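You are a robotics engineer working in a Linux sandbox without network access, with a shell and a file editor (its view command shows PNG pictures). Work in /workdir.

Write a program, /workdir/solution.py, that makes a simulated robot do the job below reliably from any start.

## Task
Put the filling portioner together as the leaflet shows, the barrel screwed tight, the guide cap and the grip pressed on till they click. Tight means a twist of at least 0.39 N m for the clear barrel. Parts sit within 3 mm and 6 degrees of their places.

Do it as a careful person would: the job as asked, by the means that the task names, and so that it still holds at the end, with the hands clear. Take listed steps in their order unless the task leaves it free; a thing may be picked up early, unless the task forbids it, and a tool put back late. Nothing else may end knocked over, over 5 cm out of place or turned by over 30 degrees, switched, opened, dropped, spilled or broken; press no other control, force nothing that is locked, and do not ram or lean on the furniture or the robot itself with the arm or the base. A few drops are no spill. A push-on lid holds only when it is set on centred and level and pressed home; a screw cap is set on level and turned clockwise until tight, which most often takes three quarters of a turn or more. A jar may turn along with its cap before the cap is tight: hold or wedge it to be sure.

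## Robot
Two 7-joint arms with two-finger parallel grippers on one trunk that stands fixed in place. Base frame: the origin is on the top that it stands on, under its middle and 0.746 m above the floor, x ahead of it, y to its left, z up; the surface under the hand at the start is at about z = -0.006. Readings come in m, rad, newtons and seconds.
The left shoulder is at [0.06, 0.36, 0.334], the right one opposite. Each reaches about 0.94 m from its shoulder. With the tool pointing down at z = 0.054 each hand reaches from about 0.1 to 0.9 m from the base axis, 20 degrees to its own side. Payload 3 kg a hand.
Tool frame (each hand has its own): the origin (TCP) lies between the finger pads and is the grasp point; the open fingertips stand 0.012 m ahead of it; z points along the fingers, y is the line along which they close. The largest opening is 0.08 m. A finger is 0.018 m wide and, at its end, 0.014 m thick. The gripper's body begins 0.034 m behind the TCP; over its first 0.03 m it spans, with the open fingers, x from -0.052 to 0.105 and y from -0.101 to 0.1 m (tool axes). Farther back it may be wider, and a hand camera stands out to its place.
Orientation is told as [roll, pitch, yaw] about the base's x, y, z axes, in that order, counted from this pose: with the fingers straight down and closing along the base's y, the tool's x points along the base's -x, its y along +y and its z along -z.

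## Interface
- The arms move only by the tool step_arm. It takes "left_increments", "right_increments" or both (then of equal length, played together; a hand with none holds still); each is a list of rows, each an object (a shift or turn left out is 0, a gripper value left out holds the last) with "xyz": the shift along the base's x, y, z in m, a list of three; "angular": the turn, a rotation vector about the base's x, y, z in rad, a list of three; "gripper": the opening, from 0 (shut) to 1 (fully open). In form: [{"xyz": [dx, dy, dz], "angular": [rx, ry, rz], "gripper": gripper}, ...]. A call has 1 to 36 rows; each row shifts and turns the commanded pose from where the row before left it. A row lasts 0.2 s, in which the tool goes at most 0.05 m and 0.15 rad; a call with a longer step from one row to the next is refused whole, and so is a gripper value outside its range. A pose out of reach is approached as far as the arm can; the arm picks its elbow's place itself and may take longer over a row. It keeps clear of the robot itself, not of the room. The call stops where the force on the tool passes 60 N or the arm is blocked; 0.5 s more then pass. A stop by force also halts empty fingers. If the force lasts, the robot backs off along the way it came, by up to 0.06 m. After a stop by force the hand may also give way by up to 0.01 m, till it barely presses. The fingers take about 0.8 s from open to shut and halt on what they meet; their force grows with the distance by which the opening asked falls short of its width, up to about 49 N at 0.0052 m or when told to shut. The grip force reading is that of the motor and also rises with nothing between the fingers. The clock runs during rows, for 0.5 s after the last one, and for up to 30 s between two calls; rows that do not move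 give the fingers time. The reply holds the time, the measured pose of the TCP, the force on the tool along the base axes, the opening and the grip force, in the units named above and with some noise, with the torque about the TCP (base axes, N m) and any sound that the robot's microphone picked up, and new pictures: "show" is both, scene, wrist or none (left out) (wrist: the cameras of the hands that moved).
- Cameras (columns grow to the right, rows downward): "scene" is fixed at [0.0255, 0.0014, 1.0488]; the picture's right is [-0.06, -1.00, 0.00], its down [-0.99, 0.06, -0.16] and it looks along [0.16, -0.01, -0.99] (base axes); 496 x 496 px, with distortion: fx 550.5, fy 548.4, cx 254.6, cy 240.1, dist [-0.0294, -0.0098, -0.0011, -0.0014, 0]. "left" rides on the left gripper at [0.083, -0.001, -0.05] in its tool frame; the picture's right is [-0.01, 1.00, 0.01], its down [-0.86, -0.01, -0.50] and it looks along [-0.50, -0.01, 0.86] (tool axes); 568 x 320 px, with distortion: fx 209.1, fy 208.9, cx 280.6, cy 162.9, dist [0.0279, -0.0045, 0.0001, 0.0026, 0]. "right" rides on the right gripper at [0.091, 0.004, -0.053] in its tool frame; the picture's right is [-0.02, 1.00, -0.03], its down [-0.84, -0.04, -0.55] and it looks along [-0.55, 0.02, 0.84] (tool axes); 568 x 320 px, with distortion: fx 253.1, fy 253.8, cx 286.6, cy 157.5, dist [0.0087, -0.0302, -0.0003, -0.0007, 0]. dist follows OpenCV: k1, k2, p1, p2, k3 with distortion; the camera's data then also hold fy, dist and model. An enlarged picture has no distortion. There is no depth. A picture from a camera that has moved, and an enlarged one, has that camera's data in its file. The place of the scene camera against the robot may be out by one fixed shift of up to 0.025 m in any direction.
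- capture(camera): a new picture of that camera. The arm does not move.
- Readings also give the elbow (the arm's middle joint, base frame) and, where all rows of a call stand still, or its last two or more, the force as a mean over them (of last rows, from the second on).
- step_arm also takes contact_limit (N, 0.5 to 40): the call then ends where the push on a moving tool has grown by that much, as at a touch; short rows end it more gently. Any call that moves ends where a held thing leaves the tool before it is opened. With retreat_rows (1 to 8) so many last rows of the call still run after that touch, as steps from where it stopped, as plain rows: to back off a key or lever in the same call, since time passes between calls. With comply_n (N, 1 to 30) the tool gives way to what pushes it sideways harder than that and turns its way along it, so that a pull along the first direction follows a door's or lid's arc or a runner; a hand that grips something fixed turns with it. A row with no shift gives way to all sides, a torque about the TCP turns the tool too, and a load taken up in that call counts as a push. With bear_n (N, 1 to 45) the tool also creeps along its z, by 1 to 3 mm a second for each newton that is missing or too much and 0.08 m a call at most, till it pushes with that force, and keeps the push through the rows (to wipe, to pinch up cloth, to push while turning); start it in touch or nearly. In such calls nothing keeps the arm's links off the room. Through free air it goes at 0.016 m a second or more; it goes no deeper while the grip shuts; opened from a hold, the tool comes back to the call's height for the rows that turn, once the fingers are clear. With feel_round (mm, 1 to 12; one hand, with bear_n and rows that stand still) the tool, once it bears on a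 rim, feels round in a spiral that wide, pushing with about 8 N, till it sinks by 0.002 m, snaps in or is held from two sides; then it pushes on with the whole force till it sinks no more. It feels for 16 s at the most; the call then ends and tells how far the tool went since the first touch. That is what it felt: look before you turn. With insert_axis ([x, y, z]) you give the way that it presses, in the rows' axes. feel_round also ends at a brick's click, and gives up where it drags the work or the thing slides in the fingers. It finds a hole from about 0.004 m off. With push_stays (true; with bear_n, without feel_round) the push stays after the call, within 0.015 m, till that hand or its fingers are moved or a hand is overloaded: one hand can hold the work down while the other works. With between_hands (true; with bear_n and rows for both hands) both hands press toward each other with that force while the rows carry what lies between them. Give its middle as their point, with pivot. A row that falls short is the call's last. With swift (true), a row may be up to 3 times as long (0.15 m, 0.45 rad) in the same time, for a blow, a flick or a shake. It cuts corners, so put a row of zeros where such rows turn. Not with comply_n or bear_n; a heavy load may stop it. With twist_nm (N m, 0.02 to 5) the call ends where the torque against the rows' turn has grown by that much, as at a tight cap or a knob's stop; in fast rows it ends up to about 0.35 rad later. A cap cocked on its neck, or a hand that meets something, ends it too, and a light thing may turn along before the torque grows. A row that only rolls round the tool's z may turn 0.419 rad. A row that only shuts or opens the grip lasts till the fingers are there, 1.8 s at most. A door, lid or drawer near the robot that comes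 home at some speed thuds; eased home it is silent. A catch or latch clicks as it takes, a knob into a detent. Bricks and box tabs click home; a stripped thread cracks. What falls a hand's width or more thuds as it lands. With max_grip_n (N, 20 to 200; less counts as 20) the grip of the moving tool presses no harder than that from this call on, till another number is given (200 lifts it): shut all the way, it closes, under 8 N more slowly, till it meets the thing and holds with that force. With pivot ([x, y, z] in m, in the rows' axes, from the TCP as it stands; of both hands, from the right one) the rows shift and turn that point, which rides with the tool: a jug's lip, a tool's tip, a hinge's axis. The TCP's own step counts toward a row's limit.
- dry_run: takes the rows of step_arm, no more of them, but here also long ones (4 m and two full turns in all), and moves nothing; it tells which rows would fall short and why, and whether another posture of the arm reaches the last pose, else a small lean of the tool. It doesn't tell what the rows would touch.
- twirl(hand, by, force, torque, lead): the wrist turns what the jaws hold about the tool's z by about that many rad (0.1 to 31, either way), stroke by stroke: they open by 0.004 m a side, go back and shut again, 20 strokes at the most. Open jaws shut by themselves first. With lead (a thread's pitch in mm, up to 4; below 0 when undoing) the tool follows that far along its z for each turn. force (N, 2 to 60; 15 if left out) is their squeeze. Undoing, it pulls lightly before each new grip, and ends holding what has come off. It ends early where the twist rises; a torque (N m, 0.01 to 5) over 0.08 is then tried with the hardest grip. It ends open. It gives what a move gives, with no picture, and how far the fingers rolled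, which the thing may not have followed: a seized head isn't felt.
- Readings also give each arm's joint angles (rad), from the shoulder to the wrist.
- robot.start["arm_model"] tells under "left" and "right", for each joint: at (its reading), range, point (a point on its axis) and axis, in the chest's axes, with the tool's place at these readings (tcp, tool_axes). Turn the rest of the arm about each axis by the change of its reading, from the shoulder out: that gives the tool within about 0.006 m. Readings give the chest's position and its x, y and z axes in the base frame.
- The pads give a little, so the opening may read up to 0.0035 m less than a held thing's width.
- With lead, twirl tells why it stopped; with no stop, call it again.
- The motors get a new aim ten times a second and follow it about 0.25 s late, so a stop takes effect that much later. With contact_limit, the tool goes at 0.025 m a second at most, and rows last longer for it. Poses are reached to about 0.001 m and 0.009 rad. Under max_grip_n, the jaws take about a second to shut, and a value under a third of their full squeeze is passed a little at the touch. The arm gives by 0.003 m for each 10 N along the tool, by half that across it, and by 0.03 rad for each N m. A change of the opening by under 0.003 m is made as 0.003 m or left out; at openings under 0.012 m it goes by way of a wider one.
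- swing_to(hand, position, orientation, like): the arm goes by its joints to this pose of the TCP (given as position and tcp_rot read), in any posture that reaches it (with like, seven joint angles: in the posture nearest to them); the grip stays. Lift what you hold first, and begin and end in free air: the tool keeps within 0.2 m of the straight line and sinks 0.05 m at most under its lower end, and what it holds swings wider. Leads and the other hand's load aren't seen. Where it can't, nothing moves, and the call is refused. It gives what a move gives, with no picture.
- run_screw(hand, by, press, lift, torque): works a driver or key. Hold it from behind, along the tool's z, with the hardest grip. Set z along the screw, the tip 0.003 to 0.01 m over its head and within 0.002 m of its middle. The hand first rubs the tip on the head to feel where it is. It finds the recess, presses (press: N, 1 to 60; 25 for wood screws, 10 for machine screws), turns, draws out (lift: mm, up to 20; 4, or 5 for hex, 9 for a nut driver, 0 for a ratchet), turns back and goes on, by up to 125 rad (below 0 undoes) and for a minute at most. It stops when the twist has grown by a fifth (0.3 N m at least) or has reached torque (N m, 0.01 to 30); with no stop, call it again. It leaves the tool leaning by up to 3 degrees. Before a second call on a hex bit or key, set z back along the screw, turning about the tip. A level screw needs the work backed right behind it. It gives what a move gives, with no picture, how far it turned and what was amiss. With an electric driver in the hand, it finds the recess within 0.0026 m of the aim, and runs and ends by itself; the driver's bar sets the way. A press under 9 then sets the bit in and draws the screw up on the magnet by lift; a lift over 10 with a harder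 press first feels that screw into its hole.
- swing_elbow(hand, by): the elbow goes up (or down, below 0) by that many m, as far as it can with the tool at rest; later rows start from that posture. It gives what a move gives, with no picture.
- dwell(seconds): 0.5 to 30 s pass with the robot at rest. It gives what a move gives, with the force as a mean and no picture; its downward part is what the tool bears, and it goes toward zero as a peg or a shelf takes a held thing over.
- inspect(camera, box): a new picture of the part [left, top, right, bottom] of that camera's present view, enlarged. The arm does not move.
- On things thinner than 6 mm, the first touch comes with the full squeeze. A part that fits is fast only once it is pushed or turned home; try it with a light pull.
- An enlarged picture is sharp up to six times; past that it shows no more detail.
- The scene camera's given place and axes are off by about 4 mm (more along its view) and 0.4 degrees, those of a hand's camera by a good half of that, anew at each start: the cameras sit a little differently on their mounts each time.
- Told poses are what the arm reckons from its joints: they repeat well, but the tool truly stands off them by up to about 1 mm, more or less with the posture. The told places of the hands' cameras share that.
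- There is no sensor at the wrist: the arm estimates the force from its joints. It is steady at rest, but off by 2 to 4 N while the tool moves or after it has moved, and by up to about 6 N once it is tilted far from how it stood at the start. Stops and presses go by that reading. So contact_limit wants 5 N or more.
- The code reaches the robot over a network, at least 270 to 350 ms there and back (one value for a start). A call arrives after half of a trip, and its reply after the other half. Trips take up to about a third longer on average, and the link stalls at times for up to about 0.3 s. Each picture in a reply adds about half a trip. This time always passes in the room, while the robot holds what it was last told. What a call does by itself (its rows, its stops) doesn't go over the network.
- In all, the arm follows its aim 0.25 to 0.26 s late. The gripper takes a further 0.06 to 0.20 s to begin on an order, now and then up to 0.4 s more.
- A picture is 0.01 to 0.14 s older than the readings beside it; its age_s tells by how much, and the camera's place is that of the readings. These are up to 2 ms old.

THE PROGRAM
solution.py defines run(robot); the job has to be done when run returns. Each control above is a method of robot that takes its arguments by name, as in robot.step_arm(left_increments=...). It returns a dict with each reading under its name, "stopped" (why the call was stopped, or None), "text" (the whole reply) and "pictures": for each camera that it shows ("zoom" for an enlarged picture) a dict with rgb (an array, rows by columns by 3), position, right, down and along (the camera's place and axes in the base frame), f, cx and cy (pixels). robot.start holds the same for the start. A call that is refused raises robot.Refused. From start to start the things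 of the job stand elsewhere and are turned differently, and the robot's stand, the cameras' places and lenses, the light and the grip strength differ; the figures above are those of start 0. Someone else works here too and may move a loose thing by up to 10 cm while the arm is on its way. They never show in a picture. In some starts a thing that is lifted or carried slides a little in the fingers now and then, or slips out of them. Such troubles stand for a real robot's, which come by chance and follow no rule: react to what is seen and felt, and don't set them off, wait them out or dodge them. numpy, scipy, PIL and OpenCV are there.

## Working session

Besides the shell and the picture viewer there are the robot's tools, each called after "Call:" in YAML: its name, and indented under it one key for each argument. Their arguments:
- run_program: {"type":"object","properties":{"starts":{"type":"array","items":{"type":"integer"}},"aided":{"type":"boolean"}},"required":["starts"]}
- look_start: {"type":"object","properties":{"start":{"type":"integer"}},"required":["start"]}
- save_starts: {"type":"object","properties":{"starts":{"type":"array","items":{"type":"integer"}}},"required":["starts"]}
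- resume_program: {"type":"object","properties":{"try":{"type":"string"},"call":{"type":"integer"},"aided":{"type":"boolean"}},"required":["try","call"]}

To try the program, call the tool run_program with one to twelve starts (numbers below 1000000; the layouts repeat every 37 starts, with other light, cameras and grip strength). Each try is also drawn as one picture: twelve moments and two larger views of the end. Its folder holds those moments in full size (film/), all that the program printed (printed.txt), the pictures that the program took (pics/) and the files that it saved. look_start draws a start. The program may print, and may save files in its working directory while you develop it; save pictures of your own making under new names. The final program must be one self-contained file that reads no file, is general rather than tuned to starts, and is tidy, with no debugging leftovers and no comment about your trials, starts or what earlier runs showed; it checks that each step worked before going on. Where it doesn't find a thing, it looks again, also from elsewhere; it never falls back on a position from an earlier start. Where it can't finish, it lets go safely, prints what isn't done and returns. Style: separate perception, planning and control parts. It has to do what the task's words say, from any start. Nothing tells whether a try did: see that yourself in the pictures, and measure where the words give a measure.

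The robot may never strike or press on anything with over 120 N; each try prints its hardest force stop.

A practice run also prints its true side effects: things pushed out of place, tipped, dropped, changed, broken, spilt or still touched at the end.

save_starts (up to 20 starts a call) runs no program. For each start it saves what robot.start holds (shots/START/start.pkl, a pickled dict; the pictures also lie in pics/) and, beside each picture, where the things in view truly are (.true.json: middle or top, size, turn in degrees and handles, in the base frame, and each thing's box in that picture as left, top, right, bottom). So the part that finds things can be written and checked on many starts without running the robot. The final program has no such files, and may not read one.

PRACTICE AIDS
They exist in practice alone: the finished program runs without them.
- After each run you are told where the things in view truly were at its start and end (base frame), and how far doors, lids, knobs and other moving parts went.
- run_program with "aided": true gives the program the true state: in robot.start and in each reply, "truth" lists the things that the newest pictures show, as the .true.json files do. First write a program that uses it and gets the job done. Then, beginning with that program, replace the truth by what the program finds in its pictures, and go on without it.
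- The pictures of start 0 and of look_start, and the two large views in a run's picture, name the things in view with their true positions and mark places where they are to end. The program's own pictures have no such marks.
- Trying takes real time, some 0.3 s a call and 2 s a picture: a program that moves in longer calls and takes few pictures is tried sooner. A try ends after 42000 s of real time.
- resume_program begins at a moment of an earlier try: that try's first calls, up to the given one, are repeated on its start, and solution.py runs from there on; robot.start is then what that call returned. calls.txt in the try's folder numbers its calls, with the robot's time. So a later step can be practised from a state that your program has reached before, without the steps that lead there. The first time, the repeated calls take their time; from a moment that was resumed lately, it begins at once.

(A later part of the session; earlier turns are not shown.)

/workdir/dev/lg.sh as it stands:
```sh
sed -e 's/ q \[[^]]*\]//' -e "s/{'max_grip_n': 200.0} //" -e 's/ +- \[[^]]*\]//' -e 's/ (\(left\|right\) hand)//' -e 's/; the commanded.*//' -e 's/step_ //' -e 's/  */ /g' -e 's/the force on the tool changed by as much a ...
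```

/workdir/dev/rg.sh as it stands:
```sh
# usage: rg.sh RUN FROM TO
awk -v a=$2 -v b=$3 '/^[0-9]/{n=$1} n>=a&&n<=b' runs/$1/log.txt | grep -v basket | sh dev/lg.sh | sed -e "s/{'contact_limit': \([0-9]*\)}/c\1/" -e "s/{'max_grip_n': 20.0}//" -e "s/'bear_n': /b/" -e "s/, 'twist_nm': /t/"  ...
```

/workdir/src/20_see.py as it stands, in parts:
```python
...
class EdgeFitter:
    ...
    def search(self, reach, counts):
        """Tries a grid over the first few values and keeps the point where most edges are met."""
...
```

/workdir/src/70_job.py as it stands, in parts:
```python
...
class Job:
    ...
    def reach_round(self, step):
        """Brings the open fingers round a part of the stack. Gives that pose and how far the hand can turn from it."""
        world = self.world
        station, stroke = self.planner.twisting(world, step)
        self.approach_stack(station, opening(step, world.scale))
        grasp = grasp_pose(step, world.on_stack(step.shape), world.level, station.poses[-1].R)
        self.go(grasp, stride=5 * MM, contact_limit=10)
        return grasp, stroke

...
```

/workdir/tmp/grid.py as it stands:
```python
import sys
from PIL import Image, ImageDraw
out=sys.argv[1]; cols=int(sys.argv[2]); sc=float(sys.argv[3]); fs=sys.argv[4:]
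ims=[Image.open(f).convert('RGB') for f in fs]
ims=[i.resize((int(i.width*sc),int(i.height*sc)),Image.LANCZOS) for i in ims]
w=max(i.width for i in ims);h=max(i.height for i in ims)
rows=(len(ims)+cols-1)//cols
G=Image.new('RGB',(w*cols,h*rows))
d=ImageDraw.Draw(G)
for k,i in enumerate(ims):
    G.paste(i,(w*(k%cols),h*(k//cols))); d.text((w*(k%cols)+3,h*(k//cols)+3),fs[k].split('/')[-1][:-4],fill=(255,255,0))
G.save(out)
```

Call:
run_program:
  starts: [22,25,26,28,29,30,33,36,6,7,8,9]
  aided: true

```text
start 22: the program ran to its end; ended at 387 s after 196 calls; force stops 0; side effects: none; picture: runs/030_start22/film.png
truly, at the start (base frame, m): portioner stand middle [0.319, -0.072, 0.034], turned -94.0 degrees; steel nozzle middle [0.344, 0.034, 0.012], turned 2.0 degrees; red valve middle [0.435, -0.116, 0.001], turned -75.0 degrees; white seal ring middle [0.19, -0.102, -0.003], turned -55.0 degrees; piston middle [0.318, -0.323, 0.046], turned 123.0 degrees; blue piston ring middle [0.22, -0.187, -0.004], turned -79.0 degrees; brass portion sleeve middle [0.091, 0.194, 0.001], turned -141.0 degrees; clear barrel middle [0.357, 0.227, 0.02], turned 116.0 degrees; black guide cap middle [0.409, -0.41, 0.0], turned 34.0 degrees; red piston grip middle [0.114, -0.157, 0.008], turned 158.0 degrees; portioner leaflet middle [0.587, 0.013, 0.122], turned -84.0 degrees; small bamboo basket middle [0.333, -0.61, 0.019], turned -21.0 degrees; drying block middle [0.268, 0.131, 0.009], turned -87.0 degrees; small bamboo basket middle [0.515, -0.791, 0.019], turned -33.0 degrees
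truly, at the end (base frame, m): portioner stand middle [0.319, -0.072, 0.034], turned -94.0 degrees; red valve middle [0.309, -0.072, 0.086], turned -35.0 degrees; white seal ring middle [0.309, -0.072, 0.091], turned 99.0 degrees; piston middle [0.318, -0.323, 0.046], turned 123.0 degrees; blue piston ring middle [0.22, -0.187, -0.004], turned -79.0 degrees; brass portion sleeve middle [0.091, 0.194, 0.001], turned -141.0 degrees; clear barrel middle [0.309, -0.071, 0.125], turned 60.0 degrees; black guide cap middle [0.409, -0.41, 0.0], turned 34.0 degrees; red piston grip middle [0.114, -0.157, 0.008], turned 158.0 degrees; drying block middle [0.268, 0.131, 0.009], turned -87.0 degrees; portioner leaflet middle [0.587, 0.013, 0.122], turned -84.0 degrees
T 84 the left hand was held up
EXC TypeError('grasp_pose() takes 3 positional arguments but 4 were given')

start 25: the program ran to its end; ended at 479 s after 230 calls; force stops 0; side effects: the hand isn't clear of filling barrel; picture: runs/030_start25/film.png
truly, at the start (base frame, m): portioner stand middle [0.232, 0.039, 0.041], turned 88.0 degrees; steel nozzle middle [0.347, 0.284, 0.017], turned 149.0 degrees; red valve middle [0.454, 0.326, 0.006], turned 75.0 degrees; white seal ring middle [0.3, 0.467, 0.002], turned 176.0 degrees; piston middle [0.519, -0.232, 0.053], turned -3.0 degrees; blue piston ring middle [0.214, -0.312, 0.001], turned 14.0 degrees; brass portion sleeve middle [0.472, -0.006, 0.006], turned 104.0 degrees; clear barrel middle [0.423, 0.091, 0.026], turned 98.0 degrees; black guide cap middle [0.363, -0.052, 0.005], turned 175.0 degrees; red piston grip middle [0.276, -0.125, 0.013], turned 90.0 degrees; portioner leaflet middle [0.609, 0.115, 0.134],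 turned -85.0 degrees; drying block middle [0.254, 0.296, 0.015], turned -85.0 degrees
truly, at the end (base frame, m): portioner stand middle [0.232, 0.04, 0.041], turned 88.0 degrees; red valve middle [0.244, 0.039, 0.095], turned 135.0 degrees; white seal ring middle [0.243, 0.04, 0.1], turned 42.0 degrees; piston middle [0.519, -0.232, 0.053], turned -3.0 degrees; blue piston ring middle [0.214, -0.312, 0.001], turned 14.0 degrees; brass portion sleeve middle [0.472, -0.006, 0.006], turned 104.0 degrees; clear barrel middle [0.243, 0.039, 0.136], turned 56.0 degrees; black guide cap middle [0.363, -0.052, 0.005], turned 175.0 degrees; red piston grip middle [0.276, -0.125, 0.013], turned 90.0 degrees; drying block middle [0.254, 0.296, 0.015], turned -85.0 degrees; portioner leaflet middle [0.609, 0.115, 0.134], turned -85.0 degrees
T 79 the fingers missed the white seal ring
T 121 the fingers missed the white seal ring
EXC TypeError('grasp_pose() takes 3 positional arguments but 4 were given')

start 26: the program ran to its end; ended at 328 s after 155 calls; force stops 0; side effects: none; picture: runs/030_start26/film.png
truly, at the start (base frame, m): portioner stand middle [0.236, -0.052, 0.042], turned -100.0 degrees; steel nozzle middle [0.155, -0.472, 0.018], turned 153.0 degrees; red valve middle [0.34, 0.227, 0.007], turned -152.0 degrees; white seal ring middle [0.331, 0.324, 0.002], turned 24.0 degrees; piston middle [0.363, -0.022, 0.054], turned 95.0 degrees; blue piston ring middle [0.436, -0.443, 0.002], turned 51.0 degrees; brass portion sleeve middle [0.221, -0.241, 0.007], turned -158.0 degrees; clear barrel middle [0.453, 0.236, 0.027], turned 8.0 degrees; black guide cap middle [0.358, -0.202, 0.006], turned -152.0 degrees; red piston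 grip middle [0.386, 0.15, 0.014], turned -69.0 degrees; portioner leaflet middle [0.589, -0.106, 0.138], turned -96.0 degrees; drying block middle [0.239, 0.145, 0.015], turned -53.0 degrees
truly, at the end (base frame, m): portioner stand middle [0.236, -0.052, 0.042], turned -100.0 degrees; steel nozzle middle [0.155, -0.472, 0.018], turned 153.0 degrees; red valve middle [0.34, 0.227, 0.007], turned -152.0 degrees; white seal ring middle [0.331, 0.324, 0.002], turned 24.0 degrees; piston middle [0.363, -0.022, 0.054], turned 95.0 degrees; blue piston ring middle [0.436, -0.443, 0.002], turned 51.0 degrees; brass portion sleeve middle [0.221, -0.241, 0.007], turned -158.0 degrees; clear barrel middle [0.453, 0.236, 0.027], turned 8.0 degrees; black guide cap middle [0.358, -0.202, 0.006], turned -152.0 degrees; red piston grip middle [0.386, 0.15, 0.014], turned -69.0 degrees; small bamboo basket middle [0.166, -0.647, 0.022], turned -100.0 degrees
T 39 the right hand was held up
T 77 the right hand was held up
T 114 the right hand was held up
T 152 the right hand was held up
Stopped: the right hand was held up. Not done: steel nozzle put in its place; steel nozzle pressed home; red valve put in its place; red valve pressed home; white seal ring put in its place; white seal ring pressed home; clear barrel put in its place; clear barrel screwed tight; piston put in its place; piston pressed home; blue piston ring put in its place; blue piston ring settled on the piston; black guide cap put in its place; black guide cap pressed home; brass portion sleeve put in its place; brass portion sleeve pressed home; red piston grip put in its place; red piston grip pressed home

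start 28: the program ran to its end; ended at 223 s after 108 calls; force stops 0; side effects: barrel seal is still touched; picture: runs/030_start28/film.png
truly, at the start (base frame, m): portioner stand middle [0.377, 0.249, 0.03], turned 147.0 degrees; steel nozzle middle [0.298, 0.433, 0.009], turned -61.0 degrees; red valve middle [0.24, 0.336, 0.0], turned -73.0 degrees; white seal ring middle [0.538, 0.581, -0.004], turned 24.0 degrees; piston middle [0.16, -0.043, 0.041], turned -135.0 degrees; brass portion sleeve middle [0.415, -0.057, 0.0], turned -32.0 degrees; clear barrel middle [0.395, 0.46, 0.017], turned -41.0 degrees; black guide cap middle [0.383, 0.1, -0.001], turned -67.0 degrees; red piston grip middle [0.15, 0.183, 0.006], turned -83.0 degrees; portioner leaflet middle [0.591, 0.276, 0.129], turned -83.0 degrees; drying block middle [0.236, 0.476, 0.007], turned -98.0 degrees
truly, at the end (base frame, m): portioner stand middle [0.377, 0.249, 0.03], turned 147.0 degrees; steel nozzle middle [0.382, 0.257, 0.06], turned -76.0 degrees; red valve middle [0.381, 0.258, 0.078], turned -132.0 degrees; white seal ring middle [0.294, -0.01, 0.069], turned 99.0 degrees; piston middle [0.16, -0.043, 0.041], turned -135.0 degrees; brass portion sleeve middle [0.415, -0.057, 0.0], turned -32.0 degrees; clear barrel middle [0.395, 0.46, 0.017], turned -41.0 degrees; black guide cap middle [0.383, 0.1, -0.001], turned -67.0 degrees; red piston grip middle [0.15, 0.183, 0.006], turned -83.0 degrees; small bamboo basket middle [0.315, -0.303, 0.015], turned -16.0 degrees; portioner leaflet middle [0.591, 0.276, 0.129], turned -83.0 degrees
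T 91 the white seal ring isn't seen in the fingers
T 96 the white seal ring isn't seen in the fingers
T 100 the white seal ring isn't seen in the fingers
T 104 the white seal ring isn't seen in the fingers
T 108 the white seal ring isn't seen in the fingers
Stopped: the white seal ring isn't seen in the fingers. Not done: white seal ring put in its place; white seal ring pressed home; clear barrel put in its place; clear barrel screwed tight; piston put in its place; piston pressed home; blue piston ring put in its place; blue piston ring settled on the piston; black guide cap put in its place; black guide cap pressed home; brass portion sleeve put in its place; brass portion sleeve pressed home; red piston grip put in its place; red piston grip pressed home

start 29: the program ran to its end; ended at 636 s after 296 calls; force stops 0; side effects: none; picture: runs/030_start29/film.png
truly, at the start (base frame, m): portioner stand middle [0.201, 0.093, 0.037], turned -84.0 degrees; steel nozzle middle [0.221, 0.321, 0.014], turned -179.0 degrees; red valve middle [0.242, -0.098, 0.002], turned -116.0 degrees; white seal ring middle [0.401, -0.098, -0.002], turned -123.0 degrees; piston middle [0.357, -0.174, 0.05], turned -40.0 degrees; blue piston ring middle [0.545, -0.247, -0.002], turned -147.0 degrees; brass portion sleeve middle [0.419, 0.011, 0.002], turned -161.0 degrees; clear barrel middle [0.325, 0.231, 0.023], turned 88.0 degrees; black guide cap middle [0.357, -0.276, 0.001], turned 152.0 degrees; red piston grip middle [0.54, -0.118, 0.01], turned 156.0 degrees; portioner leaflet middle [0.613, 0.177, 0.12], turned -92.0 degrees; drying block middle [0.385, 0.287, 0.011], turned -70.0 degrees; small bamboo basket middle [0.317, -0.494, 0.019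], turned -65.0 degrees; small bamboo basket middle [0.567, -0.585, 0.019], turned -63.0 degrees
truly, at the end (base frame, m): portioner stand middle [0.201, 0.093, 0.037], turned -84.0 degrees; steel nozzle middle [0.191, 0.092, 0.071], turned 121.0 degrees; red valve middle [0.191, 0.092, 0.091], turned 4.0 degrees; white seal ring middle [0.327, -0.056, -0.002], turned -21.0 degrees; piston middle [0.357, -0.174, 0.05], turned -40.0 degrees; blue piston ring middle [0.545, -0.247, -0.002], turned -147.0 degrees; brass portion sleeve middle [0.419, 0.011, 0.002], turned -161.0 degrees; clear barrel middle [0.325, 0.231, 0.023], turned 88.0 degrees; black guide cap middle [0.357, -0.276, 0.001], turned 152.0 degrees; red piston grip middle [0.54, -0.118, 0.01], turned 156.0 degrees; portioner leaflet middle [0.613, 0.177, 0.12], turned -92.0 degrees; drying block middle [0.385, 0.287, 0.011], turned -70.0 degrees; small bamboo basket middle [0.317, -0.494, 0.019], turned -65.0 degrees
T 55 the red valve isn't seen where it should be
T 88 no free way for the right arm
T 146 the right hand was held up
T 195 the right hand was held up
T 247 the right hand was held up
T 293 the fingers missed the white seal ring
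Stopped: the fingers missed the white seal ring. Not done: white seal ring put in its place; white seal ring pressed home; clear barrel put in its place; clear barrel screwed tight; piston put in its place; piston pressed home; blue piston ring put in its place; blue piston ring settled on the piston; black guide cap put in its place; black guide cap pressed home; brass portion sleeve put in its place; brass portion sleeve pressed home; red piston grip put in its place; red piston grip pressed home

start 30: the program ran to its end; ended at 197 s after 109 calls; force stops 0; side effects: barrel seal is still touched; picture: runs/030_start30/film.png
truly, at the start (base frame, m): portioner stand middle [0.305, -0.091, 0.035], turned -3.0 degrees; steel nozzle middle [0.287, 0.05, 0.011], turned -168.0 degrees; red valve middle [0.178, 0.126, 0.0], turned -21.0 degrees; white seal ring middle [0.164, 0.041, -0.004], turned -55.0 degrees; piston middle [0.11, -0.174, 0.047], turned -20.0 degrees; blue piston ring middle [0.221, -0.408, -0.004], turned -160.0 degrees; brass portion sleeve middle [0.405, -0.065, 0.0], turned -162.0 degrees; clear barrel middle [0.436, 0.152, 0.02], turned -33.0 degrees; black guide cap middle [0.449, -0.178, -0.001], turned -14.0 degrees; red piston grip middle [0.426, -0.396, 0.008], turned 133.0 degrees; portioner leaflet middle [0.603, -0.126, 0.123], turned -97.0 degrees
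truly, at the end (base frame, m): portioner stand middle [0.305, -0.091, 0.035], turned -3.0 degrees; steel nozzle middle [0.304, -0.101, 0.068], turned -168.0 degrees; red valve middle [0.303, -0.101, 0.088], turned -50.0 degrees; white seal ring middle [0.146, 0.034, 0.072], turned 19.0 degrees; brass portion sleeve middle [0.405, -0.065, 0.0], turned -162.0 degrees; clear barrel middle [0.436, 0.152, 0.02], turned -33.0 degrees; black guide cap middle [0.449, -0.178, -0.001], turned -14.0 degrees; red piston grip middle [0.426, -0.396, 0.008], turned 133.0 degrees; drying block middle [0.239, 0.167, 0.009], turned -48.0 degrees
T 86 the right hand was held up
T 91 the white seal ring isn't seen in the fingers
T 97 the white seal ring isn't seen in the fingers
T 103 the white seal ring isn't seen in the fingers
T 109 the white seal ring isn't seen in the fingers
Stopped: the white seal ring isn't seen in the fingers. Not done: white seal ring put in its place; white seal ring pressed home; clear barrel put in its place; clear barrel screwed tight; piston put in its place; piston pressed home; blue piston ring put in its place; blue piston ring settled on the piston; black guide cap put in its place; black guide cap pressed home; brass portion sleeve put in its place; brass portion sleeve pressed home; red piston grip put in its place; red piston grip pressed home

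start 33: the program ran to its end; ended at 358 s after 195 calls; force stops 0; side effects: the hand isn't clear of filling barrel; picture: runs/030_start33/film.png
truly, at the start (base frame, m): portioner stand middle [0.346, -0.072, 0.041], turned -75.0 degrees; steel nozzle middle [0.376, -0.194, 0.019], turned 164.0 degrees; red valve middle [0.369, 0.035, 0.009], turned 132.0 degrees; white seal ring middle [0.503, 0.238, 0.005], turned -2.0 degrees; piston middle [0.231, -0.174, 0.053], turned -46.0 degrees; blue piston ring middle [0.248, -0.431, 0.004], turned 69.0 degrees; brass portion sleeve middle [0.445, -0.192, 0.009], turned 6.0 degrees; clear barrel middle [0.394, 0.184, 0.028], turned -132.0 degrees; black guide cap middle [0.433, -0.335, 0.008], turned -11.0 degrees; red piston grip middle [0.147, 0.022, 0.016], turned 17.0 degrees; portioner leaflet middle [0.597, -0.062, 0.135], turned -95.0 degrees
truly, at the end (base frame, m): portioner stand middle [0.346, -0.071, 0.041], turned -75.0 degrees; steel nozzle middle [0.336, -0.075, 0.073], turned 135.0 degrees; red valve middle [0.337, -0.075, 0.092], turned 147.0 degrees; white seal ring middle [0.337, -0.075, 0.097], turned 134.0 degrees; piston middle [0.231, -0.174, 0.053], turned -46.0 degrees; blue piston ring middle [0.248, -0.431, 0.004], turned 69.0 degrees; brass portion sleeve middle [0.445, -0.192, 0.009], turned 6.0 degrees; clear barrel middle [0.336, -0.074, 0.13], turned 14.0 degrees; black guide cap middle [0.433, -0.335, 0.008], turned -11.0 degrees; red piston grip middle [0.147, 0.022, 0.016], turned 17.0 degrees; portioner leaflet middle [0.597, -0.062, 0.135], turned -95.0 degrees; drying block middle [0.283, 0.151, 0.017], turned -95.0 degrees
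T 130 the white seal ring isn't seen where it should be
EXC TypeError('grasp_pose() takes 3 positional arguments but 4 were given')

start 36: the program ran to its end; ended at 423 s after 215 calls; force stops 0; side effects: none; picture: runs/030_start36/film.png
truly, at the start (base frame, m): portioner stand middle [0.273, 0.117, 0.036], turned -83.0 degrees; steel nozzle middle [0.43, 0.42, 0.015], turned 114.0 degrees; red valve middle [0.386, 0.274, 0.005], turned 179.0 degrees; white seal ring middle [0.448, -0.026, 0.001], turned 157.0 degrees; piston middle [0.319, -0.226, 0.047], turned -153.0 degrees; blue piston ring middle [0.052, -0.093, 0.001], turned 16.0 degrees; brass portion sleeve middle [0.254, -0.321, 0.005], turned -161.0 degrees; clear barrel middle [0.349, -0.029, 0.023], turned 10.0 degrees; black guide cap middle [0.446, -0.169, 0.004], turned -96.0 degrees; red piston grip middle [0.15, -0.119, 0.011], turned 37.0 degrees; portioner leaflet middle [0.624, 0.058, 0.128], turned -97.0 degrees; small bamboo basket middle [0.43, -0.609, 0.02], turned -101.0 degrees; small bamboo basket middle [0.311, -0.457, 0.02], turned -61.0 degrees
truly, at the end (base frame, m): portioner stand middle [0.273, 0.117, 0.036], turned -83.0 degrees; steel nozzle middle [0.264, 0.115, 0.066], turned 55.0 degrees; red valve middle [0.434, 0.143, 0.005], turned -60.0 degrees; white seal ring middle [0.433, 0.145, 0.001], turned 155.0 degrees; piston middle [0.319, -0.226, 0.047], turned -153.0 degrees; blue piston ring middle [0.052, -0.093, 0.001], turned 16.0 degrees; brass portion sleeve middle [0.254, -0.321, 0.005], turned -161.0 degrees; clear barrel middle [0.349, -0.029, 0.023], turned 10.0 degrees; black guide cap middle [0.446, -0.169, 0.004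], turned -96.0 degrees; red piston grip middle [0.15, -0.119, 0.011], turned 37.0 degrees; portioner leaflet middle [0.624, 0.058, 0.128], turned -97.0 degrees; drying block middle [0.315, 0.292, 0.012], turned -108.0 degrees
T 79 the fingers missed the white seal ring
T 133 the white seal ring didn't go down to its place
T 178 the fingers missed the white seal ring
T 214 the white seal ring isn't where it seemed to be
Stopped: the white seal ring isn't where it seemed to be. Not done: white seal ring put in its place; white seal ring pressed home; clear barrel put in its place; clear barrel screwed tight; piston put in its place; piston pressed home; blue piston ring put in its place; blue piston ring settled on the piston; black guide cap put in its place; black guide cap pressed home; brass portion sleeve put in its place; brass portion sleeve pressed home; red piston grip put in its place; red piston grip pressed home

start 6: the program ran to its end; ended at 341 s after 171 calls; force stops 0; side effects: filling barrel is still touched; picture: runs/030_start6/film.png
truly, at the start (base frame, m): portioner stand middle [0.332, 0.499, 0.034], turned -76.0 degrees; steel nozzle middle [0.46, 0.455, 0.012], turned 57.0 degrees; red valve middle [0.457, 0.385, 0.002], turned 107.0 degrees; white seal ring middle [0.523, 0.953, -0.002], turned -131.0 degrees; piston middle [0.492, 0.349, 0.045], turned -114.0 degrees; blue piston ring middle [0.103, 0.484, -0.002], turned 140.0 degrees; brass portion sleeve middle [0.29, 0.213, 0.002], turned 154.0 degrees; clear barrel middle [0.47, 0.557, 0.02], turned 82.0 degrees; black guide cap middle [0.379, 0.287, 0.001], turned -87.0 degrees; red piston grip middle [0.196, 0.605, 0.009], turned -77.0 degrees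; drying block middle [0.353, 0.739, 0.01], turned -100.0 degrees; small bamboo basket middle [0.485, -0.207, 0.017], turned -40.0 degrees; small bamboo basket middle [0.23, -0.058, 0.017], turned -93.0 degrees
truly, at the end (base frame, m): portioner stand middle [0.332, 0.499, 0.034], turned -76.0 degrees; steel nozzle middle [0.322, 0.498, 0.064], turned -64.0 degrees; red valve middle [0.322, 0.498, 0.083], turned -45.0 degrees; white seal ring middle [0.322, 0.498, 0.087], turned -9.0 degrees; piston middle [0.492, 0.349, 0.045], turned -114.0 degrees; blue piston ring middle [0.103, 0.484, -0.002], turned 140.0 degrees; brass portion sleeve middle [0.29, 0.213, 0.002], turned 154.0 degrees; clear barrel middle [0.376, 0.081, 0.099], turned 120.0 degrees; black guide cap middle [0.379, 0.287, 0.001], turned -87.0 degrees; red piston grip middle [0.196, 0.605, 0.009], turned -77.0 degrees; small bamboo basket middle [0.23, -0.058, 0.017], turned -93.0 degrees; small bamboo basket middle [0.485, -0.207, 0.017], turned -40.0 degrees; small bamboo basket middle [0.313, -0.258, 0.017], turned -67.0 degrees
T 79 the red valve isn't seen where it should be
T 146 the clear barrel isn't seen in the fingers
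T 151 the clear barrel isn't seen in the fingers
T 157 the clear barrel isn't seen in the fingers
T 166 the clear barrel isn't seen in the fingers
T 171 the clear barrel isn't seen in the fingers
Stopped: the clear barrel isn't seen in the fingers. Not done: clear barrel put in its place; clear barrel screwed tight; piston put in its place; piston pressed home; blue piston ring put in its place; blue piston ring settled on the piston; black guide cap put in its place; black guide cap pressed home; brass portion sleeve put in its place; brass portion sleeve pressed home; red piston grip put in its place; red piston grip pressed home

start 7: the program ran to its end; ended at 500 s after 244 calls; force stops 0; side effects: the hand isn't clear of filling barrel; picture: runs/030_start7/film.png
truly, at the start (base frame, m): portioner stand middle [0.218, 0.143, 0.045], turned 9.0 degrees; steel nozzle middle [0.318, 0.328, 0.02], turned 180.0 degrees; red valve middle [0.328, -0.03, 0.009], turned -22.0 degrees; white seal ring middle [0.164, 0.508, 0.005], turned -22.0 degrees; piston middle [0.264, -0.306, 0.057], turned -128.0 degrees; blue piston ring middle [0.261, -0.07, 0.004], turned 106.0 degrees; brass portion sleeve middle [0.39, 0.198, 0.009], turned 168.0 degrees; clear barrel middle [0.371, 0.416, 0.03], turned -27.0 degrees; black guide cap middle [0.434, 0.013, 0.008], turned 77.0 degrees; red piston grip middle [0.072, 0.071, 0.017], turned -113.0 degrees; portioner leaflet middle [0.58, 0.134, 0.142], turned -82.0 degrees
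truly, at the end (base frame, m): portioner stand middle [0.218, 0.143, 0.045], turned 9.0 degrees; red valve middle [0.22, 0.133, 0.099], turned 8.0 degrees; white seal ring middle [0.22, 0.133, 0.104], turned 139.0 degrees; piston middle [0.264, -0.306, 0.057], turned -128.0 degrees; blue piston ring middle [0.261, -0.07, 0.004], turned 106.0 degrees; brass portion sleeve middle [0.39, 0.198, 0.009], turned 168.0 degrees; clear barrel middle [0.22, 0.133, 0.141], turned -65.0 degrees; black guide cap middle [0.434, 0.013, 0.008], turned 77.0 degrees; red piston grip middle [0.072, 0.071, 0.017], turned -113.0 degrees; drying block middle [0.221, 0.315, 0.018], turned -83.0 degrees; portioner leaflet middle [0.58, 0.134, 0.142], turned -82.0 degrees
T 81 the left hand was held up
T 135 the right hand was held up
EXC TypeError('grasp_pose() takes 3 positional arguments but 4 were given')

start 8: the program ran to its end; ended at 408 s after 183 calls; force stops 0; side effects: none; picture: runs/030_start8/film.png
truly, at the start (base frame, m): portioner stand middle [0.265, -0.091, 0.039], turned -83.0 degrees; white seal ring middle [0.286, 0.369, -0.001], turned 96.0 degrees; piston middle [0.247, -0.361, 0.051], turned -155.0 degrees; blue piston ring middle [0.06, -0.514, -0.001], turned -96.0 degrees; brass portion sleeve middle [0.268, -0.28, 0.004], turned -164.0 degrees; clear barrel middle [0.336, 0.215, 0.024], turned -7.0 degrees; black guide cap middle [0.399, -0.039, 0.002], turned -100.0 degrees; portioner leaflet middle [0.589, 0.019, 0.126], turned -87.0 degrees; small bamboo basket middle [0.306, -0.635, 0.019], turned -95.0 degrees
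truly, at the end (base frame, m): portioner stand middle [0.265, -0.091, 0.039], turned -83.0 degrees; steel nozzle middle [0.254, -0.093, 0.072], turned 59.0 degrees; red valve middle [0.423, 0.094, 0.003], turned 68.0 degrees; white seal ring middle [0.286, 0.369, -0.001], turned 96.0 degrees; piston middle [0.247, -0.361, 0.051], turned -155.0 degrees; blue piston ring middle [0.06, -0.514, -0.001], turned -96.0 degrees; brass portion sleeve middle [0.268, -0.28, 0.004], turned -164.0 degrees; clear barrel middle [0.336, 0.215, 0.024], turned -7.0 degrees; black guide cap middle [0.399, -0.039, 0.002], turned -100.0 degrees; portioner leaflet middle [0.589, 0.019, 0.126], turned -87.0 degrees; drying block middle [0.131, 0.169, 0.012], turned -29.0 degrees
T 62 the left arm stopped on its way
T 103 the right arm stopped on its way
T 137 the red valve isn't where it seemed to be
T 182 the red valve isn't where it seemed to be
Stopped: the red valve isn't where it seemed to be. Not done: red valve put in its place; red valve pressed home; white seal ring put in its place; white seal ring pressed home; clear barrel put in its place; clear barrel screwed tight; piston put in its place; piston pressed home; blue piston ring put in its place; blue piston ring settled on the piston; black guide cap put in its place; black guide cap pressed home; brass portion sleeve put in its place; brass portion sleeve pressed home; red piston grip put in its place; red piston grip pressed home

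start 9: the program ran to its end; ended at 192 s after 99 calls; force stops 0; side effects: barrel seal is still touched; picture: runs/030_start9/film.png
truly, at the start (base frame, m): portioner stand middle [0.328, -0.03, 0.036], turned 102.0 degrees; steel nozzle middle [0.313, -0.234, 0.015], turned 177.0 degrees; red valve middle [0.25, -0.173, 0.005], turned 143.0 degrees; white seal ring middle [0.434, 0.257, 0.001], turned 157.0 degrees; piston middle [0.441, -0.213, 0.047], turned 59.0 degrees; blue piston ring middle [0.193, -0.442, 0.001], turned 9.0 degrees; brass portion sleeve middle [0.462, 0.105, 0.005], turned 173.0 degrees; clear barrel middle [0.225, 0.131, 0.023], turned 151.0 degrees; black guide cap middle [0.449, -0.05, 0.005], turned -108.0 degrees; portioner leaflet middle [0.628, 0.088, 0.138], turned -84.0 degrees; small bamboo basket middle [0.562, -0.59, 0.023], turned 0.0 degrees; small bamboo basket middle [0.383, -0.55, 0.023], turned 21.0 degrees
truly, at the end (base frame, m): portioner stand middle [0.328, -0.03, 0.036], turned 102.0 degrees; steel nozzle middle [0.337, -0.027, 0.066], turned 163.0 degrees; red valve middle [0.337, -0.027, 0.084], turned 144.0 degrees; white seal ring middle [0.164, -0.055, 0.078], turned -168.0 degrees; piston middle [0.441, -0.213, 0.047], turned 59.0 degrees; blue piston ring middle [0.193, -0.442, 0.001], turned 9.0 degrees; brass portion sleeve middle [0.462, 0.105, 0.005], turned 173.0 degrees; clear barrel middle [0.225, 0.131, 0.023], turned 151.0 degrees; black guide cap middle [0.449, -0.05, 0.005], turned -108.0 degrees; drying block middle [0.292, 0.27, 0.013], turned -125.0 degrees
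T 82 the left arm stopped on its way
T 85 the white seal ring isn't seen in the fingers
T 90 the white seal ring isn't seen in the fingers
T 95 the white seal ring isn't seen in the fingers
T 99 the white seal ring isn't seen in the fingers
Stopped: the white seal ring isn't seen in the fingers. Not done: white seal ring put in its place; white seal ring pressed home; clear barrel put in its place; clear barrel screwed tight; piston put in its place; piston pressed home; blue piston ring put in its place; blue piston ring settled on the piston; black guide cap put in its place; black guide cap pressed home; brass portion sleeve put in its place; brass portion sleeve pressed home; red piston grip put in its place; red piston grip pressed home
```

```bash
cd /workdir && sed -i 's/grasp_pose(step, world.on_stack(step.shape), world.level, station.poses\[-1\].R)/grasp_pose(step, world.on_stack(step.shape), station.poses[-1].R)/' src/70_job.py; for s in 22 25 28 29 30 33 36 6 7 9; do echo "== $s $(grep -m1 -A0 'MARK.*valve' runs/030_start$s/log.txt | sed 's/.*level/level/')"; grep -A14 "PLAN white" runs/030_start$s/log.txt | grep -A3 "max_grip_n': 20.0" | grep -v "^--" | grep -v "^  #" | awk '{for(i=1;i<=NF;i++) if($i=="gap") printf "%s:%s/%s ", $1,$(i+1),$(i+2); if(index($0,"left the")) printf "SLIP ";} END{print ""}'; done
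```

```text
== 22 level -7.1 scale 1.0105 cpu 32
83:40.5/28.7 84:44.1/1.3 SLIP 85:37.1/0.0 126:41.9/36.7 SLIP 127:41.9/35.7 128:41.9/35.8 
== 25 level -3.2 scale 1.0512 cpu 32
79:46.9/0.0 80:38.2/0.0 81:63.1/0.0 121:46.9/0.0 122:80.1/0.0 123:63.1/0.1 164:46.2/15.5 165:45.9/19.9 166:45.9/20.6 
== 28 level -9.0 scale 0.9362 cpu 33
85:38.2/29.6 SLIP 86:38.2/30.1 87:38.2/30.3 88:38.0/29.7 
== 29 level -6.7 scale 1.0576 cpu 78
145:46.4/16.4 146:45.2/15.6 SLIP 147:45.2/16.1 194:46.4/16.2 195:45.2/16.1 SLIP 196:45.2/15.8 246:46.4/16.0 247:44.2/12.4 SLIP 248:44.2/12.1 293:47.4/0.0 294:80.0/0.0 295:63.4/0.1 
== 30 level -7.8 scale 1.0409 cpu 33
85:45.4/12.7 86:43.7/28.1 SLIP 87:43.4/27.6 
== 33 level 1.1 scale 0.9795 cpu 29
79:42.6/4.9 80:42.6/5.0 81:42.6/4.7 82:42.6/5.1 
== 36 level -3.7 scale 0.9428 cpu 33
79:42.0/0.0 80:42.0/0.1 81:58.1/0.1 123:37.0/27.5 SLIP 124:39.6/9.9 125:39.6/9.5 178:42.0/0.2 179:42.0/0.1 180:58.1/0.0 
== 6 level -5.3 scale 0.9580 cpu 30
121:41.2/11.8 122:41.2/12.1 123:41.2/12.2 
== 7 level 0.2 scale 1.0734 cpu 35
80:46.9/14.6 81:46.2/36.7 SLIP 82:38.9/0.1 134:46.9/11.4 135:45.3/31.8 SLIP 136:45.1/31.8 182:47.3/19.0 183:47.3/18.1 184:47.3/17.9 
== 9 level -2.7 scale 0.9354 cpu 32
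80:40.9/6.6 81:40.9/15.8 82:37.8/40.7 SLIP 
```

```bash
cd /workdir && python3 tmp/grid.py tmp/a.png 4 0.55 $(ls runs/030_start{28,30,9,22,25,33,6,7}/m*held_white*.jpg | awk -F/ '!s[$2]++') && ls runs/030_start{28,30,9,22,25,33,6,7}/m*held_white*.jpg | awk -F/ '!s[$2]++'
```

```text
runs/030_start22/m129_held_white_seal_ring.jpg
runs/030_start25/m167_held_white_seal_ring.jpg
runs/030_start28/m091_held_white_seal_ring.jpg
runs/030_start30/m091_held_white_seal_ring.jpg
runs/030_start33/m083_held_white_seal_ring.jpg
runs/030_start6/m124_held_white_seal_ring.jpg
runs/030_start7/m089_held_white_seal_ring.jpg
runs/030_start9/m085_held_white_seal_ring.jpg
```

View /workdir/tmp/a.png

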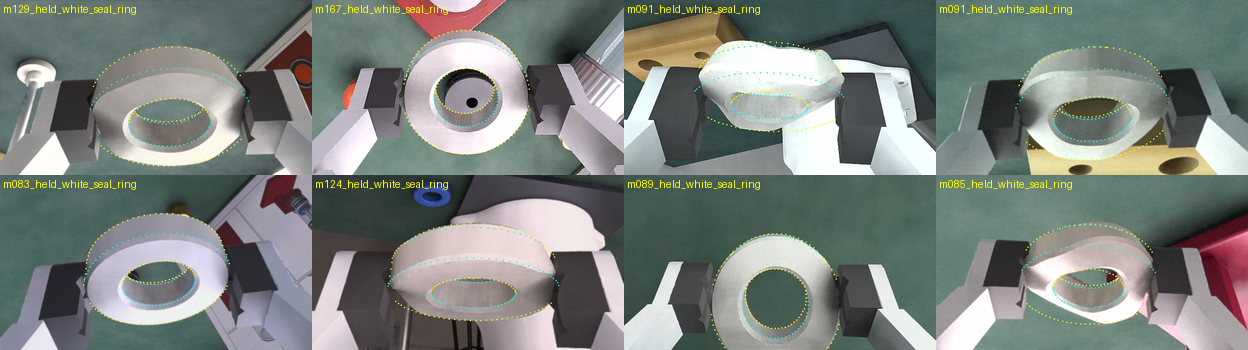

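```bash
cd /workdir && cat > dev/t_grip.py <<'EOF'
import glob,re,sys
name,rad=sys.argv[1],float(sys.argv[2])
for r in sorted(sum((glob.glob('runs/%s_start*'%p) for p in sys.argv[3:]),[])):
    L=open(r+'/log.txt').read().split('\n'); out=[]; on=0
    for l in L:
        m=re.search(r'measure loose %s.*scale (\S+)'%name,l)
        if m: on=1; w=2*rad*float(m[1]); n=0; out.append('|') if out and out[-1]!='|' else 0
        elif on and 'LOWER' in l: out.append('L'+l.split()[-1])
        elif on and 'measure seat' in l: out.append('S'+re.search(r'sup (\S+)',l)[1]); on=0
        elif on and 'measure held' in l: out.append('h'+re.search(r'sup (\S+)',l)[1])
        elif on and 'TROUBLE' in l: out.append('T'); on=0
        elif on and (m:=re.search(r'^\d+ \S+ (\w).* gap (\S+) (\S+)',l)) and float(m[2])<w+3 and n<3: n+=1; out.append('%s%.1f/%.0f'%(m[1]*(n==1),w-float(m[2]),float(m[3])))
    print(r[5:],*out)
EOF
python3 dev/t_grip.py "white seal" 22.2 022 023 027; python3 dev/t_grip.py "blue" 19.9 022 023 027
```

```text
022_start31
023_start12 l0.4/18 0.4/18 0.4/18 h0.83 L0.1 S0.87
023_start15 l0.7/16 0.7/16 0.7/16 h0.84 L0.5 S0.92
023_start16 l0.1/12 0.1/13 0.1/12 h0.95 L-1.7 S0.98
023_start18 l0.9/17 0.9/17 0.9/17 h0.74 L0.6 S0.93
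023_start20 l1.2/16 1.2/16 1.2/16 h0.93 L-1.3 S0.85
023_start21 r0.4/19 0.4/19 0.4/18 h0.55 L-0.9 S0.96
027_start15 l0.5/16 0.5/16 0.5/16 h0.83 h0.88 L0.8 S0.97
027_start22 l1.3/17 3.4/18 3.4/18 h0.58 h0.63 L6.2 T
027_start23 r2.2/21 2.8/18 2.8/18 h0.84 h0.87 L3.5 S0.84
027_start25
027_start26
027_start27 l1.5/18 1.5/18 1.5/18 h0.97 h0.99 L-0.3 S0.92
027_start28
027_start29
027_start30 r1.1/20 1.1/20 1.1/20 h0.84 h0.85 L0.2 S0.93
027_start33 l2.0/17 2.0/17 2.0/17 h0.82 h0.79 L0.9 S0.89
027_start34 l1.8/19 1.8/20 1.8/19 h0.88 h0.89 L-0.8 S0.91
027_start36 r2.5/18 2.5/18 2.5/17 h0.75 h0.68 L8.5 T
022_start31
023_start12 r0.1/19 0.1/18 0.1/19 h0.86 L1.3 S0.85
023_start15 l1.3/16 1.3/18 1.3/16 h0.98 L2.4 S0.83
023_start16 r0.4/13 0.4/13 1.3/17 h0.98 L0.0 S0.94
023_start18 l1.6/18 1.7/17 1.7/18 h0.71 L3.7 S0.95
023_start20
023_start21 l1.1/18 1.4/17 13.6/0 T | l1.4/18 1.4/18 1.4/18 h0.90 L0.0 S0.84
027_start15 l1.8/14 1.8/16 1.8/17 h0.70 h0.71 L3.8 S0.90
027_start22
027_start23 l1.0/20 1.0/20 1.0/20 h0.83 h0.83 L1.1 S0.88
027_start25
027_start26
027_start27 r1.6/13 1.8/17 1.9/17 h0.57 h0.70 L2.5 S0.85
027_start28
027_start29
027_start30
027_start33
027_start34 l1.3/19 1.3/19 1.3/19 h0.98 h0.95 L0.4 S0.98
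027_start36
```

```bash
cd /workdir; sh dev/rg.sh 030_start26 34 40 230; sh dev/rg.sh 030_start26 76 77 260; echo; sh dev/rg.sh 030_start6 133 146 150; echo;  sh dev/rg.sh 030_start8 55 63 200; grep -E "SURVEY|ident|PLAN|MOVED red" runs/030_start8/log.txt | cut -c1-190; sh dev/rg.sh 030_start33 126 130 150
```

```text
34 r 89.7 [ 233.2 -451.5 109.8] [-0. 0.9 0.26] F [-1.2,1.6,2.2] T 0.34 gap 64.0 0.0 
 # measure loose steel nozzle [1.89 1.01 0.4 1.48] tilt 0 sup 0.96 scale 1.0650 bottom -3.6 ERR [ 0.39 0.16 -0.86] 0
36 r 91.7 [ 182.1 -464.7 65.5] [-0. 0.9 0.26] F [-0.6,1.3,2.3] T 0.22 gap 64.0 0.0 
 # measure loose steel nozzle [ 0.52 0.27 1.61 -10.09] tilt 0 sup 0.92 scale 1.0542 bottom -1.8 ERR [0.92 0.43 0.75] 0
38 r 94.4 c10 [ 165.1 -468.9 53.4] [-0. 0.9 0.26] F [-1.1,2.4,0.8] T 0.34 gap 64.0 0.1 right hand out of reach,approached as far as the arm can: row 6 (row 6: the arm would meet the robot's body; short by 0.005 m and 0.0 rad) 
39 r 95.5 c10 [ 165.1 -469. 53.5] [-0. 0.9 0.26] F [-1.2,2.4,0.7] T 0.33 gap 64.0 0.2 right hand out of reach,approached as far as the arm can: row 1 (row 1: the arm would meet the robot's body; short by 0.004 m and 0.0 rad) 
 # TROUBLE 39 the right hand was held up ['persist','fetch','pick','go']
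40 dwell r 97.3 {'seconds': 1.0} [ 165.1 -469. 53.4] [-0. 0.9 0.26] F [-1.1,2.5,0.8] T 0.34 gap 64.0 0.0 
76 r 172.3 c10 [ 164.9 -469.1 54.1] [-0. 0.9 0.26] F [-1.0,3.3,0.8] T 0.49 gap 64.0 0.1 right hand out of reach,approached as far as the arm can: row 6 (row 6: the arm would meet the robot's body; short by 0.005 m and 0.0 rad) 
77 r 173.3 c10 [ 164.9 -469.1 54.1] [-0. 0.9 0.26] F [-1.1,3.3,0.7] T 0.49 gap 64.0 0.1 right hand out of reach,approached as far as the arm can: row 1 (row 1: the arm would meet the robot's body; short by 0.004 m and 0.0 rad) 
 # TROUBLE 77 the right hand was held up ['persist','fetch','pick','go']

134 swing l 278.2 dq 0.01 [453.5 587.7 122.7] [ 0.2 0.08 -2.13] F [-0.7,-0.6,-1.0] T 0.03 gap 58.2 0.2 
135 l 279.6 [453.4 587.6 122.6] [ 0.2 0.08 -2.13] F [-0.7,-0.6,-1.0] T 0.03 gap 63.2 0.0 
 # measure loose clear barrel [-0.96 2.75 -0.2 -1.08] tilt 94 sup 0.98 scale 0.9578 bottom -5.7 ERR [0.11 1.81 1.38] 94
137 l 281.7 [467.3 587.8 54.1] [ 0.2 0.08 -2.08] F [0.0,-1.1,0.6] T 0.14 gap 63.2 0.1 
 # measure loose clear barrel [ 0.09 0.06 0.24 -1.99] tilt 94 sup 0.94 scale 0.9559 bottom -5.4 ERR [0.2 1.87 1.62] 94
139 l 284.8 c10 [473.5 585.9 19.7] [ 0.2 0.08 -2.08] F [1.7,0.7,-0.2] T -0.02 gap 63.2 0.1 
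 # MOVED clear barrel [0.47,0.557,0.02] [0.454,0.554,0.02] 94
140 l 286.5 [473.6 586.3 19.4] [ 0.2 0.08 -2.08] F [-1.0,0.5,0.1] T -0.04 gap 46.4 45.0 
141 l 288.4 [450.8 590. 122. ] [ 0.2 0.08 -2.08] F [-0.3,0.9,-0.1] T 0.11 gap 46.4 45.2 
142 swing l 290.5 dq 0.05 [472. 641. 166.5] [ 0.16 0.04 -2. ] F [0.9,0.7,-0.6] T 0.03 gap 46.4 45.3 
143 swing l 293.9 dq 0.03 [481.9 459. 549.2] [-0.15 -0.08 -0.61] F [-0.4,1.9,-1.5] T 0.1 gap 46.4 45.2 
144 swing l 296.4 dq 0.01 [353.5 178.1 307.8] [-0.94 1.1 -1.08] F [0.2,-1.9,-0.9] T -0.01 gap 46.4 44.5 
145 swing l 298.4 dq 0.01 [395.2 110.5 143.7] [-3.07 1.5 -3. ] F [1.8,-1.5,-1.4] T -0.01 gap 46.2 45.0 
 # measure held clear barrel [-8.95 -0.05 0.01 -9.34] tilt 0 sup 0.41 scale 0.9580 bottom 59.5 ERR [1.3 0.45 7.61] 0
 # TROUBLE 146 the clear barrel isn't seen in the fingers ['persist','fetch','set_down','check_load']

55 l 126.0 [305.3 96.4 124.4] [-0. 0. -0.79] F [1.6,-0.1,1.1] T 0.06 gap 38.6 0.2 
 # measure loose red valve [0.34 1.45 1.07 3.02] tilt 0 sup 1.00 scale 1.0593 bottom -3.0 ERR [-0.12 0.83 2.57] 0
57 l 128.1 [306.3 98. 55.2] [-0. 0. -0.79] F [0.6,0.4,1.1] T 0.19 gap 38.6 0.0 
 # measure loose red valve [ 0.92 -0.98 -2.6 14.59] tilt 0 sup 0.99 scale 1.0747 bottom -5.7 ERR [ 0.8 -0.14 -0.03] 0
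59 l 131.2 c10 [307.2 97. 17.7] [-0. 0. -0.79] F [0.8,1.0,1.4] T 0.14 gap 38.6 0.0 
60 l 133.0  [307.1 97. 18. ] [-0. 0. -0.79] F [0.3,0.3,2.2] T 0.12 gap 20.5 16.1 
61 l 134.8 [307.1 97.4 124.6] [-0. 0. -0.79] F [0.1,-0.1,0.6] T 0.01 gap 20.7 15.8 
62 swing l 136.3 dq 0.33 [301.6 26.2 146.4] [-0. 0. -1.08] F [1.8,0.4,0.5] T 0.12 gap 3.9 0.1 heard: thud stopped: the held thing left the tool
 # TROUBLE 62 the left arm stopped on its way ['travel','swing','swing','_swing_to']
63 dwell r 138.1 {'seconds': 1.0} [ 382.1 -360. 695.4] [-0. -0.04 0. ] F [1.3,-0.4,-0.1] T -0.07 gap 63.9 0.1 
  # SURVEY True 10 stand 0.85 t0 e-1; grip 0.79 t0 e3; ring 0.88 t0 e2; barrel 0.84 t94 e2; sleeve 0.76 t0 e3; valve 0.71 t0 e2; cap 0.80 t0 e3; nozzle 0.76 t0 e2; piston 0.74 t0 e3; ring 0.
  # PLAN steel nozzle tilt 0 right lean 0.40 -> 0.40 seated cost 2.2
  # PLAN red valve tilt 0 left lean 0.00 -> 0.00 seated cost 0.5
  # SURVEY True 10 stand 0.82 t0 e-1; nozzle 0.64 t0 e1; grip 0.80 t0 e2; ring 0.88 t0 e1; barrel 0.82 t94 e1; sleeve 0.76 t0 e2; cap 0.77 t0 e2; piston 0.72 t0 e2; ring 0.66 t0 e3; valve 0.
  # measure ident0 red valve [-0.43  1.96 -2.4   0.86] tilt 180 sup 0.87 scale 1.0752 bottom -6.2 ERR [-4.96 -2.12 -3.48] 155
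  # measure ident1 red valve [-0.43  1.96 -2.4   0.86] tilt 180 sup 0.87 scale 1.0752 bottom -6.2 ERR [-4.96 -2.12 -3.48] 155
  # PLAN red valve tilt 180 right lean -0.59 -> 0.91 to tilt 94 cost 7.2
  # MOVED red valve [0.319, 0.013, 0.007] [0.314, 0.01, 0.004] 180
  # MOVED red valve [0.432, 0.096, 0.005] [0.423, 0.094, 0.003] 54
  # SURVEY True 10 stand 0.83 t0 e-1; nozzle 0.65 t0 e1; grip 0.81 t0 e2; ring 0.88 t0 e0; barrel 0.82 t94 e1; sleeve 0.76 t0 e3; cap 0.80 t0 e1; piston 0.71 t0 e2; ring 0.65 t0 e3; valve 0.
  # measure ident0 red valve [-1.92  1.95 -5.23  0.59] tilt 55 sup 0.31 scale 1.0759 bottom -9.6 ERR [-3.58  3.37 -3.39] 54
  # measure ident1 red valve [-1.92  1.95 -5.23  0.59] tilt 55 sup 0.31 scale 1.0759 bottom -9.6 ERR [-3.58  3.37 -3.39] 54
  # SURVEY False 10 stand 0.84 t0 e-1; nozzle 0.64 t0 e1; grip 0.81 t0 e2; ring 0.88 t0 e0; barrel 0.83 t94 e1; sleeve 0.77 t0 e3; cap 0.78 t0 e1; piston 0.70 t0 e2; ring 0.65 t0 e3; valve 0
  # SURVEY False 15 stand 0.84 t0 e-1; nozzle 0.64 t0 e1; grip 0.80 t0 e2; ring 0.89 t0 e0; barrel 0.84 t94 e1; sleeve 0.77 t0 e3; cap 0.79 t0 e1; piston 0.69 t0 e2; ring 0.72 t0 e3; valve 0
  # measure ident0 red valve [ 0.3  -0.73 -3.24  1.55] tilt 55 sup 0.47 scale 1.0769 bottom -7.6 ERR [-0.39 -0.91 -1.33] 54
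  # measure ident1 red valve [ 0.3  -0.73 -3.24  1.55] tilt 55 sup 0.47 scale 1.0769 bottom -7.6 ERR [-0.39 -0.91 -1.33] 54
128 r 242.2 [337.6 -73.7 195.4] [ 0. -0.01 1.04] F [-0.1,1.3,-1.1] T 0.03 gap 48.7 65.9 
 # measure held clear barrel [ 0.05 -0.01 -0.02 -0.59] tilt 0 sup 0.87 scale 0.9836 bottom 113.9 ERR [0.2 1.11 1.27] 0
 # measure stack white seal ring [-0.09 0.77 -1.38 -3.13] tilt 0 sup 0.45 scale 0.9809 bottom 91.1 ERR [-0.66 1.67 -1.27] 0
 # TROUBLE 130 the white seal ring isn't seen where it should be ['seat','insert','measure_stack','measure']
```

```bash
cd /workdir && python3 tmp/grid.py tmp/a.png 4 0.6 runs/030_start8/m*ident*.jpg runs/030_start6/m146*.jpg runs/030_start33/m130*.jpg; sh dev/rg.sh 030_start8 92 104 170
```

```text
92 swing r 209.3 dq 0.06 [335.2 44.9 137.7] [ 0. -0.3 -2.09] F [1.6,-2.0,-0.5] T -0.07 gap 80.0 0.0 
93 r 210.3 [335.2 44.8 137.6] [ 0. -0.3 -2.09] F [1.6,-1.9,-0.7] T -0.06 gap 80.0 0.1 
 # measure ident0 red valve [-0.43 1.96 -2.4 0.86] tilt 180 sup 0.87 scale 1.0752 bottom -6.2 ERR [-4.96 -2.12 -3.48] 155
 # measure ident1 red valve [-0.43 1.96 -2.4 0.86] tilt 180 sup 0.87 scale 1.0752 bottom -6.2 ERR [-4.96 -2.12 -3.48] 155
 # PLAN red valve tilt 180 right lean -0.59 -> 0.91 to tilt 94 cost 7.2
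95 swing r 220.0 dq 0.03 [314.4 69.4 97.9] [ 0. -0.59 -1.57] F [1.1,-1.9,0.2] T -0.08 gap 80.0 0.1 
96 r 221.4 [314.6 69.2 97.8] [ 0. -0.59 -1.57] F [1.4,-2.2,0.4] T -0.05 gap 38.4 0.0 
 # measure loose red valve [-0.39 -0.16 -0.45 -1.16] tilt 180 sup 0.88 scale 1.0735 bottom -6.3 ERR [-5.36 -2.28 -3.68] 155
98 r 223.4 [313.6 30.5 39.6] [ 0. -0.59 -1.57] F [0.7,0.3,0.5] T 0.04 gap 38.4 0.1 
 # measure loose red valve [ 0.09 -1.11 -0.68 2.52] tilt 180 sup 0.74 scale 1.0762 bottom -7.0 ERR [-5.27 -3.39 -4.36] 155
100 r 226.5 c10 [313.7 9.9 10.6] [ 0. -0.59 -1.57] F [0.2,-1.4,1.4] T 0.09 gap 38.4 0.0 
 # MOVED red valve [0.319,0.013,0.007] [0.314,0.01,0.004] 180
101 r 228.5  [313.5 9.5 10. ] [ 0. -0.59 -1.57] F [0.1,-1.5,1.4] T 0.07 gap 20.7 16.7 
102 r 230.3 [313.3 68.9 98.5] [ 0. -0.59 -1.57] F [-0.1,0.1,-2.3] T -0.06 gap 20.7 16.5 
103 swing r 232.3 dq 1.80 [365.9 45.6 157.8] [ 0.07 -0.5 -2.18] F [-0.4,0.9,-1.4] T -0.01 gap 8.5 0.1 heard: thud stopped: the held thing left the tool
 # TROUBLE 103 the right arm stopped on its way ['travel','swing','swing','_swing_to']
 # MOVED red valve [0.432,0.096,0.005] [0.423,0.094,0.003] 54
104 dwell r 234.1 {'seconds': 1.0} [363.6 46.5 156.6] [ 0.07 -0.5 -2.17] F [1.4,0.8,-0.9] T -0.01 gap 0.7 0.0 
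```

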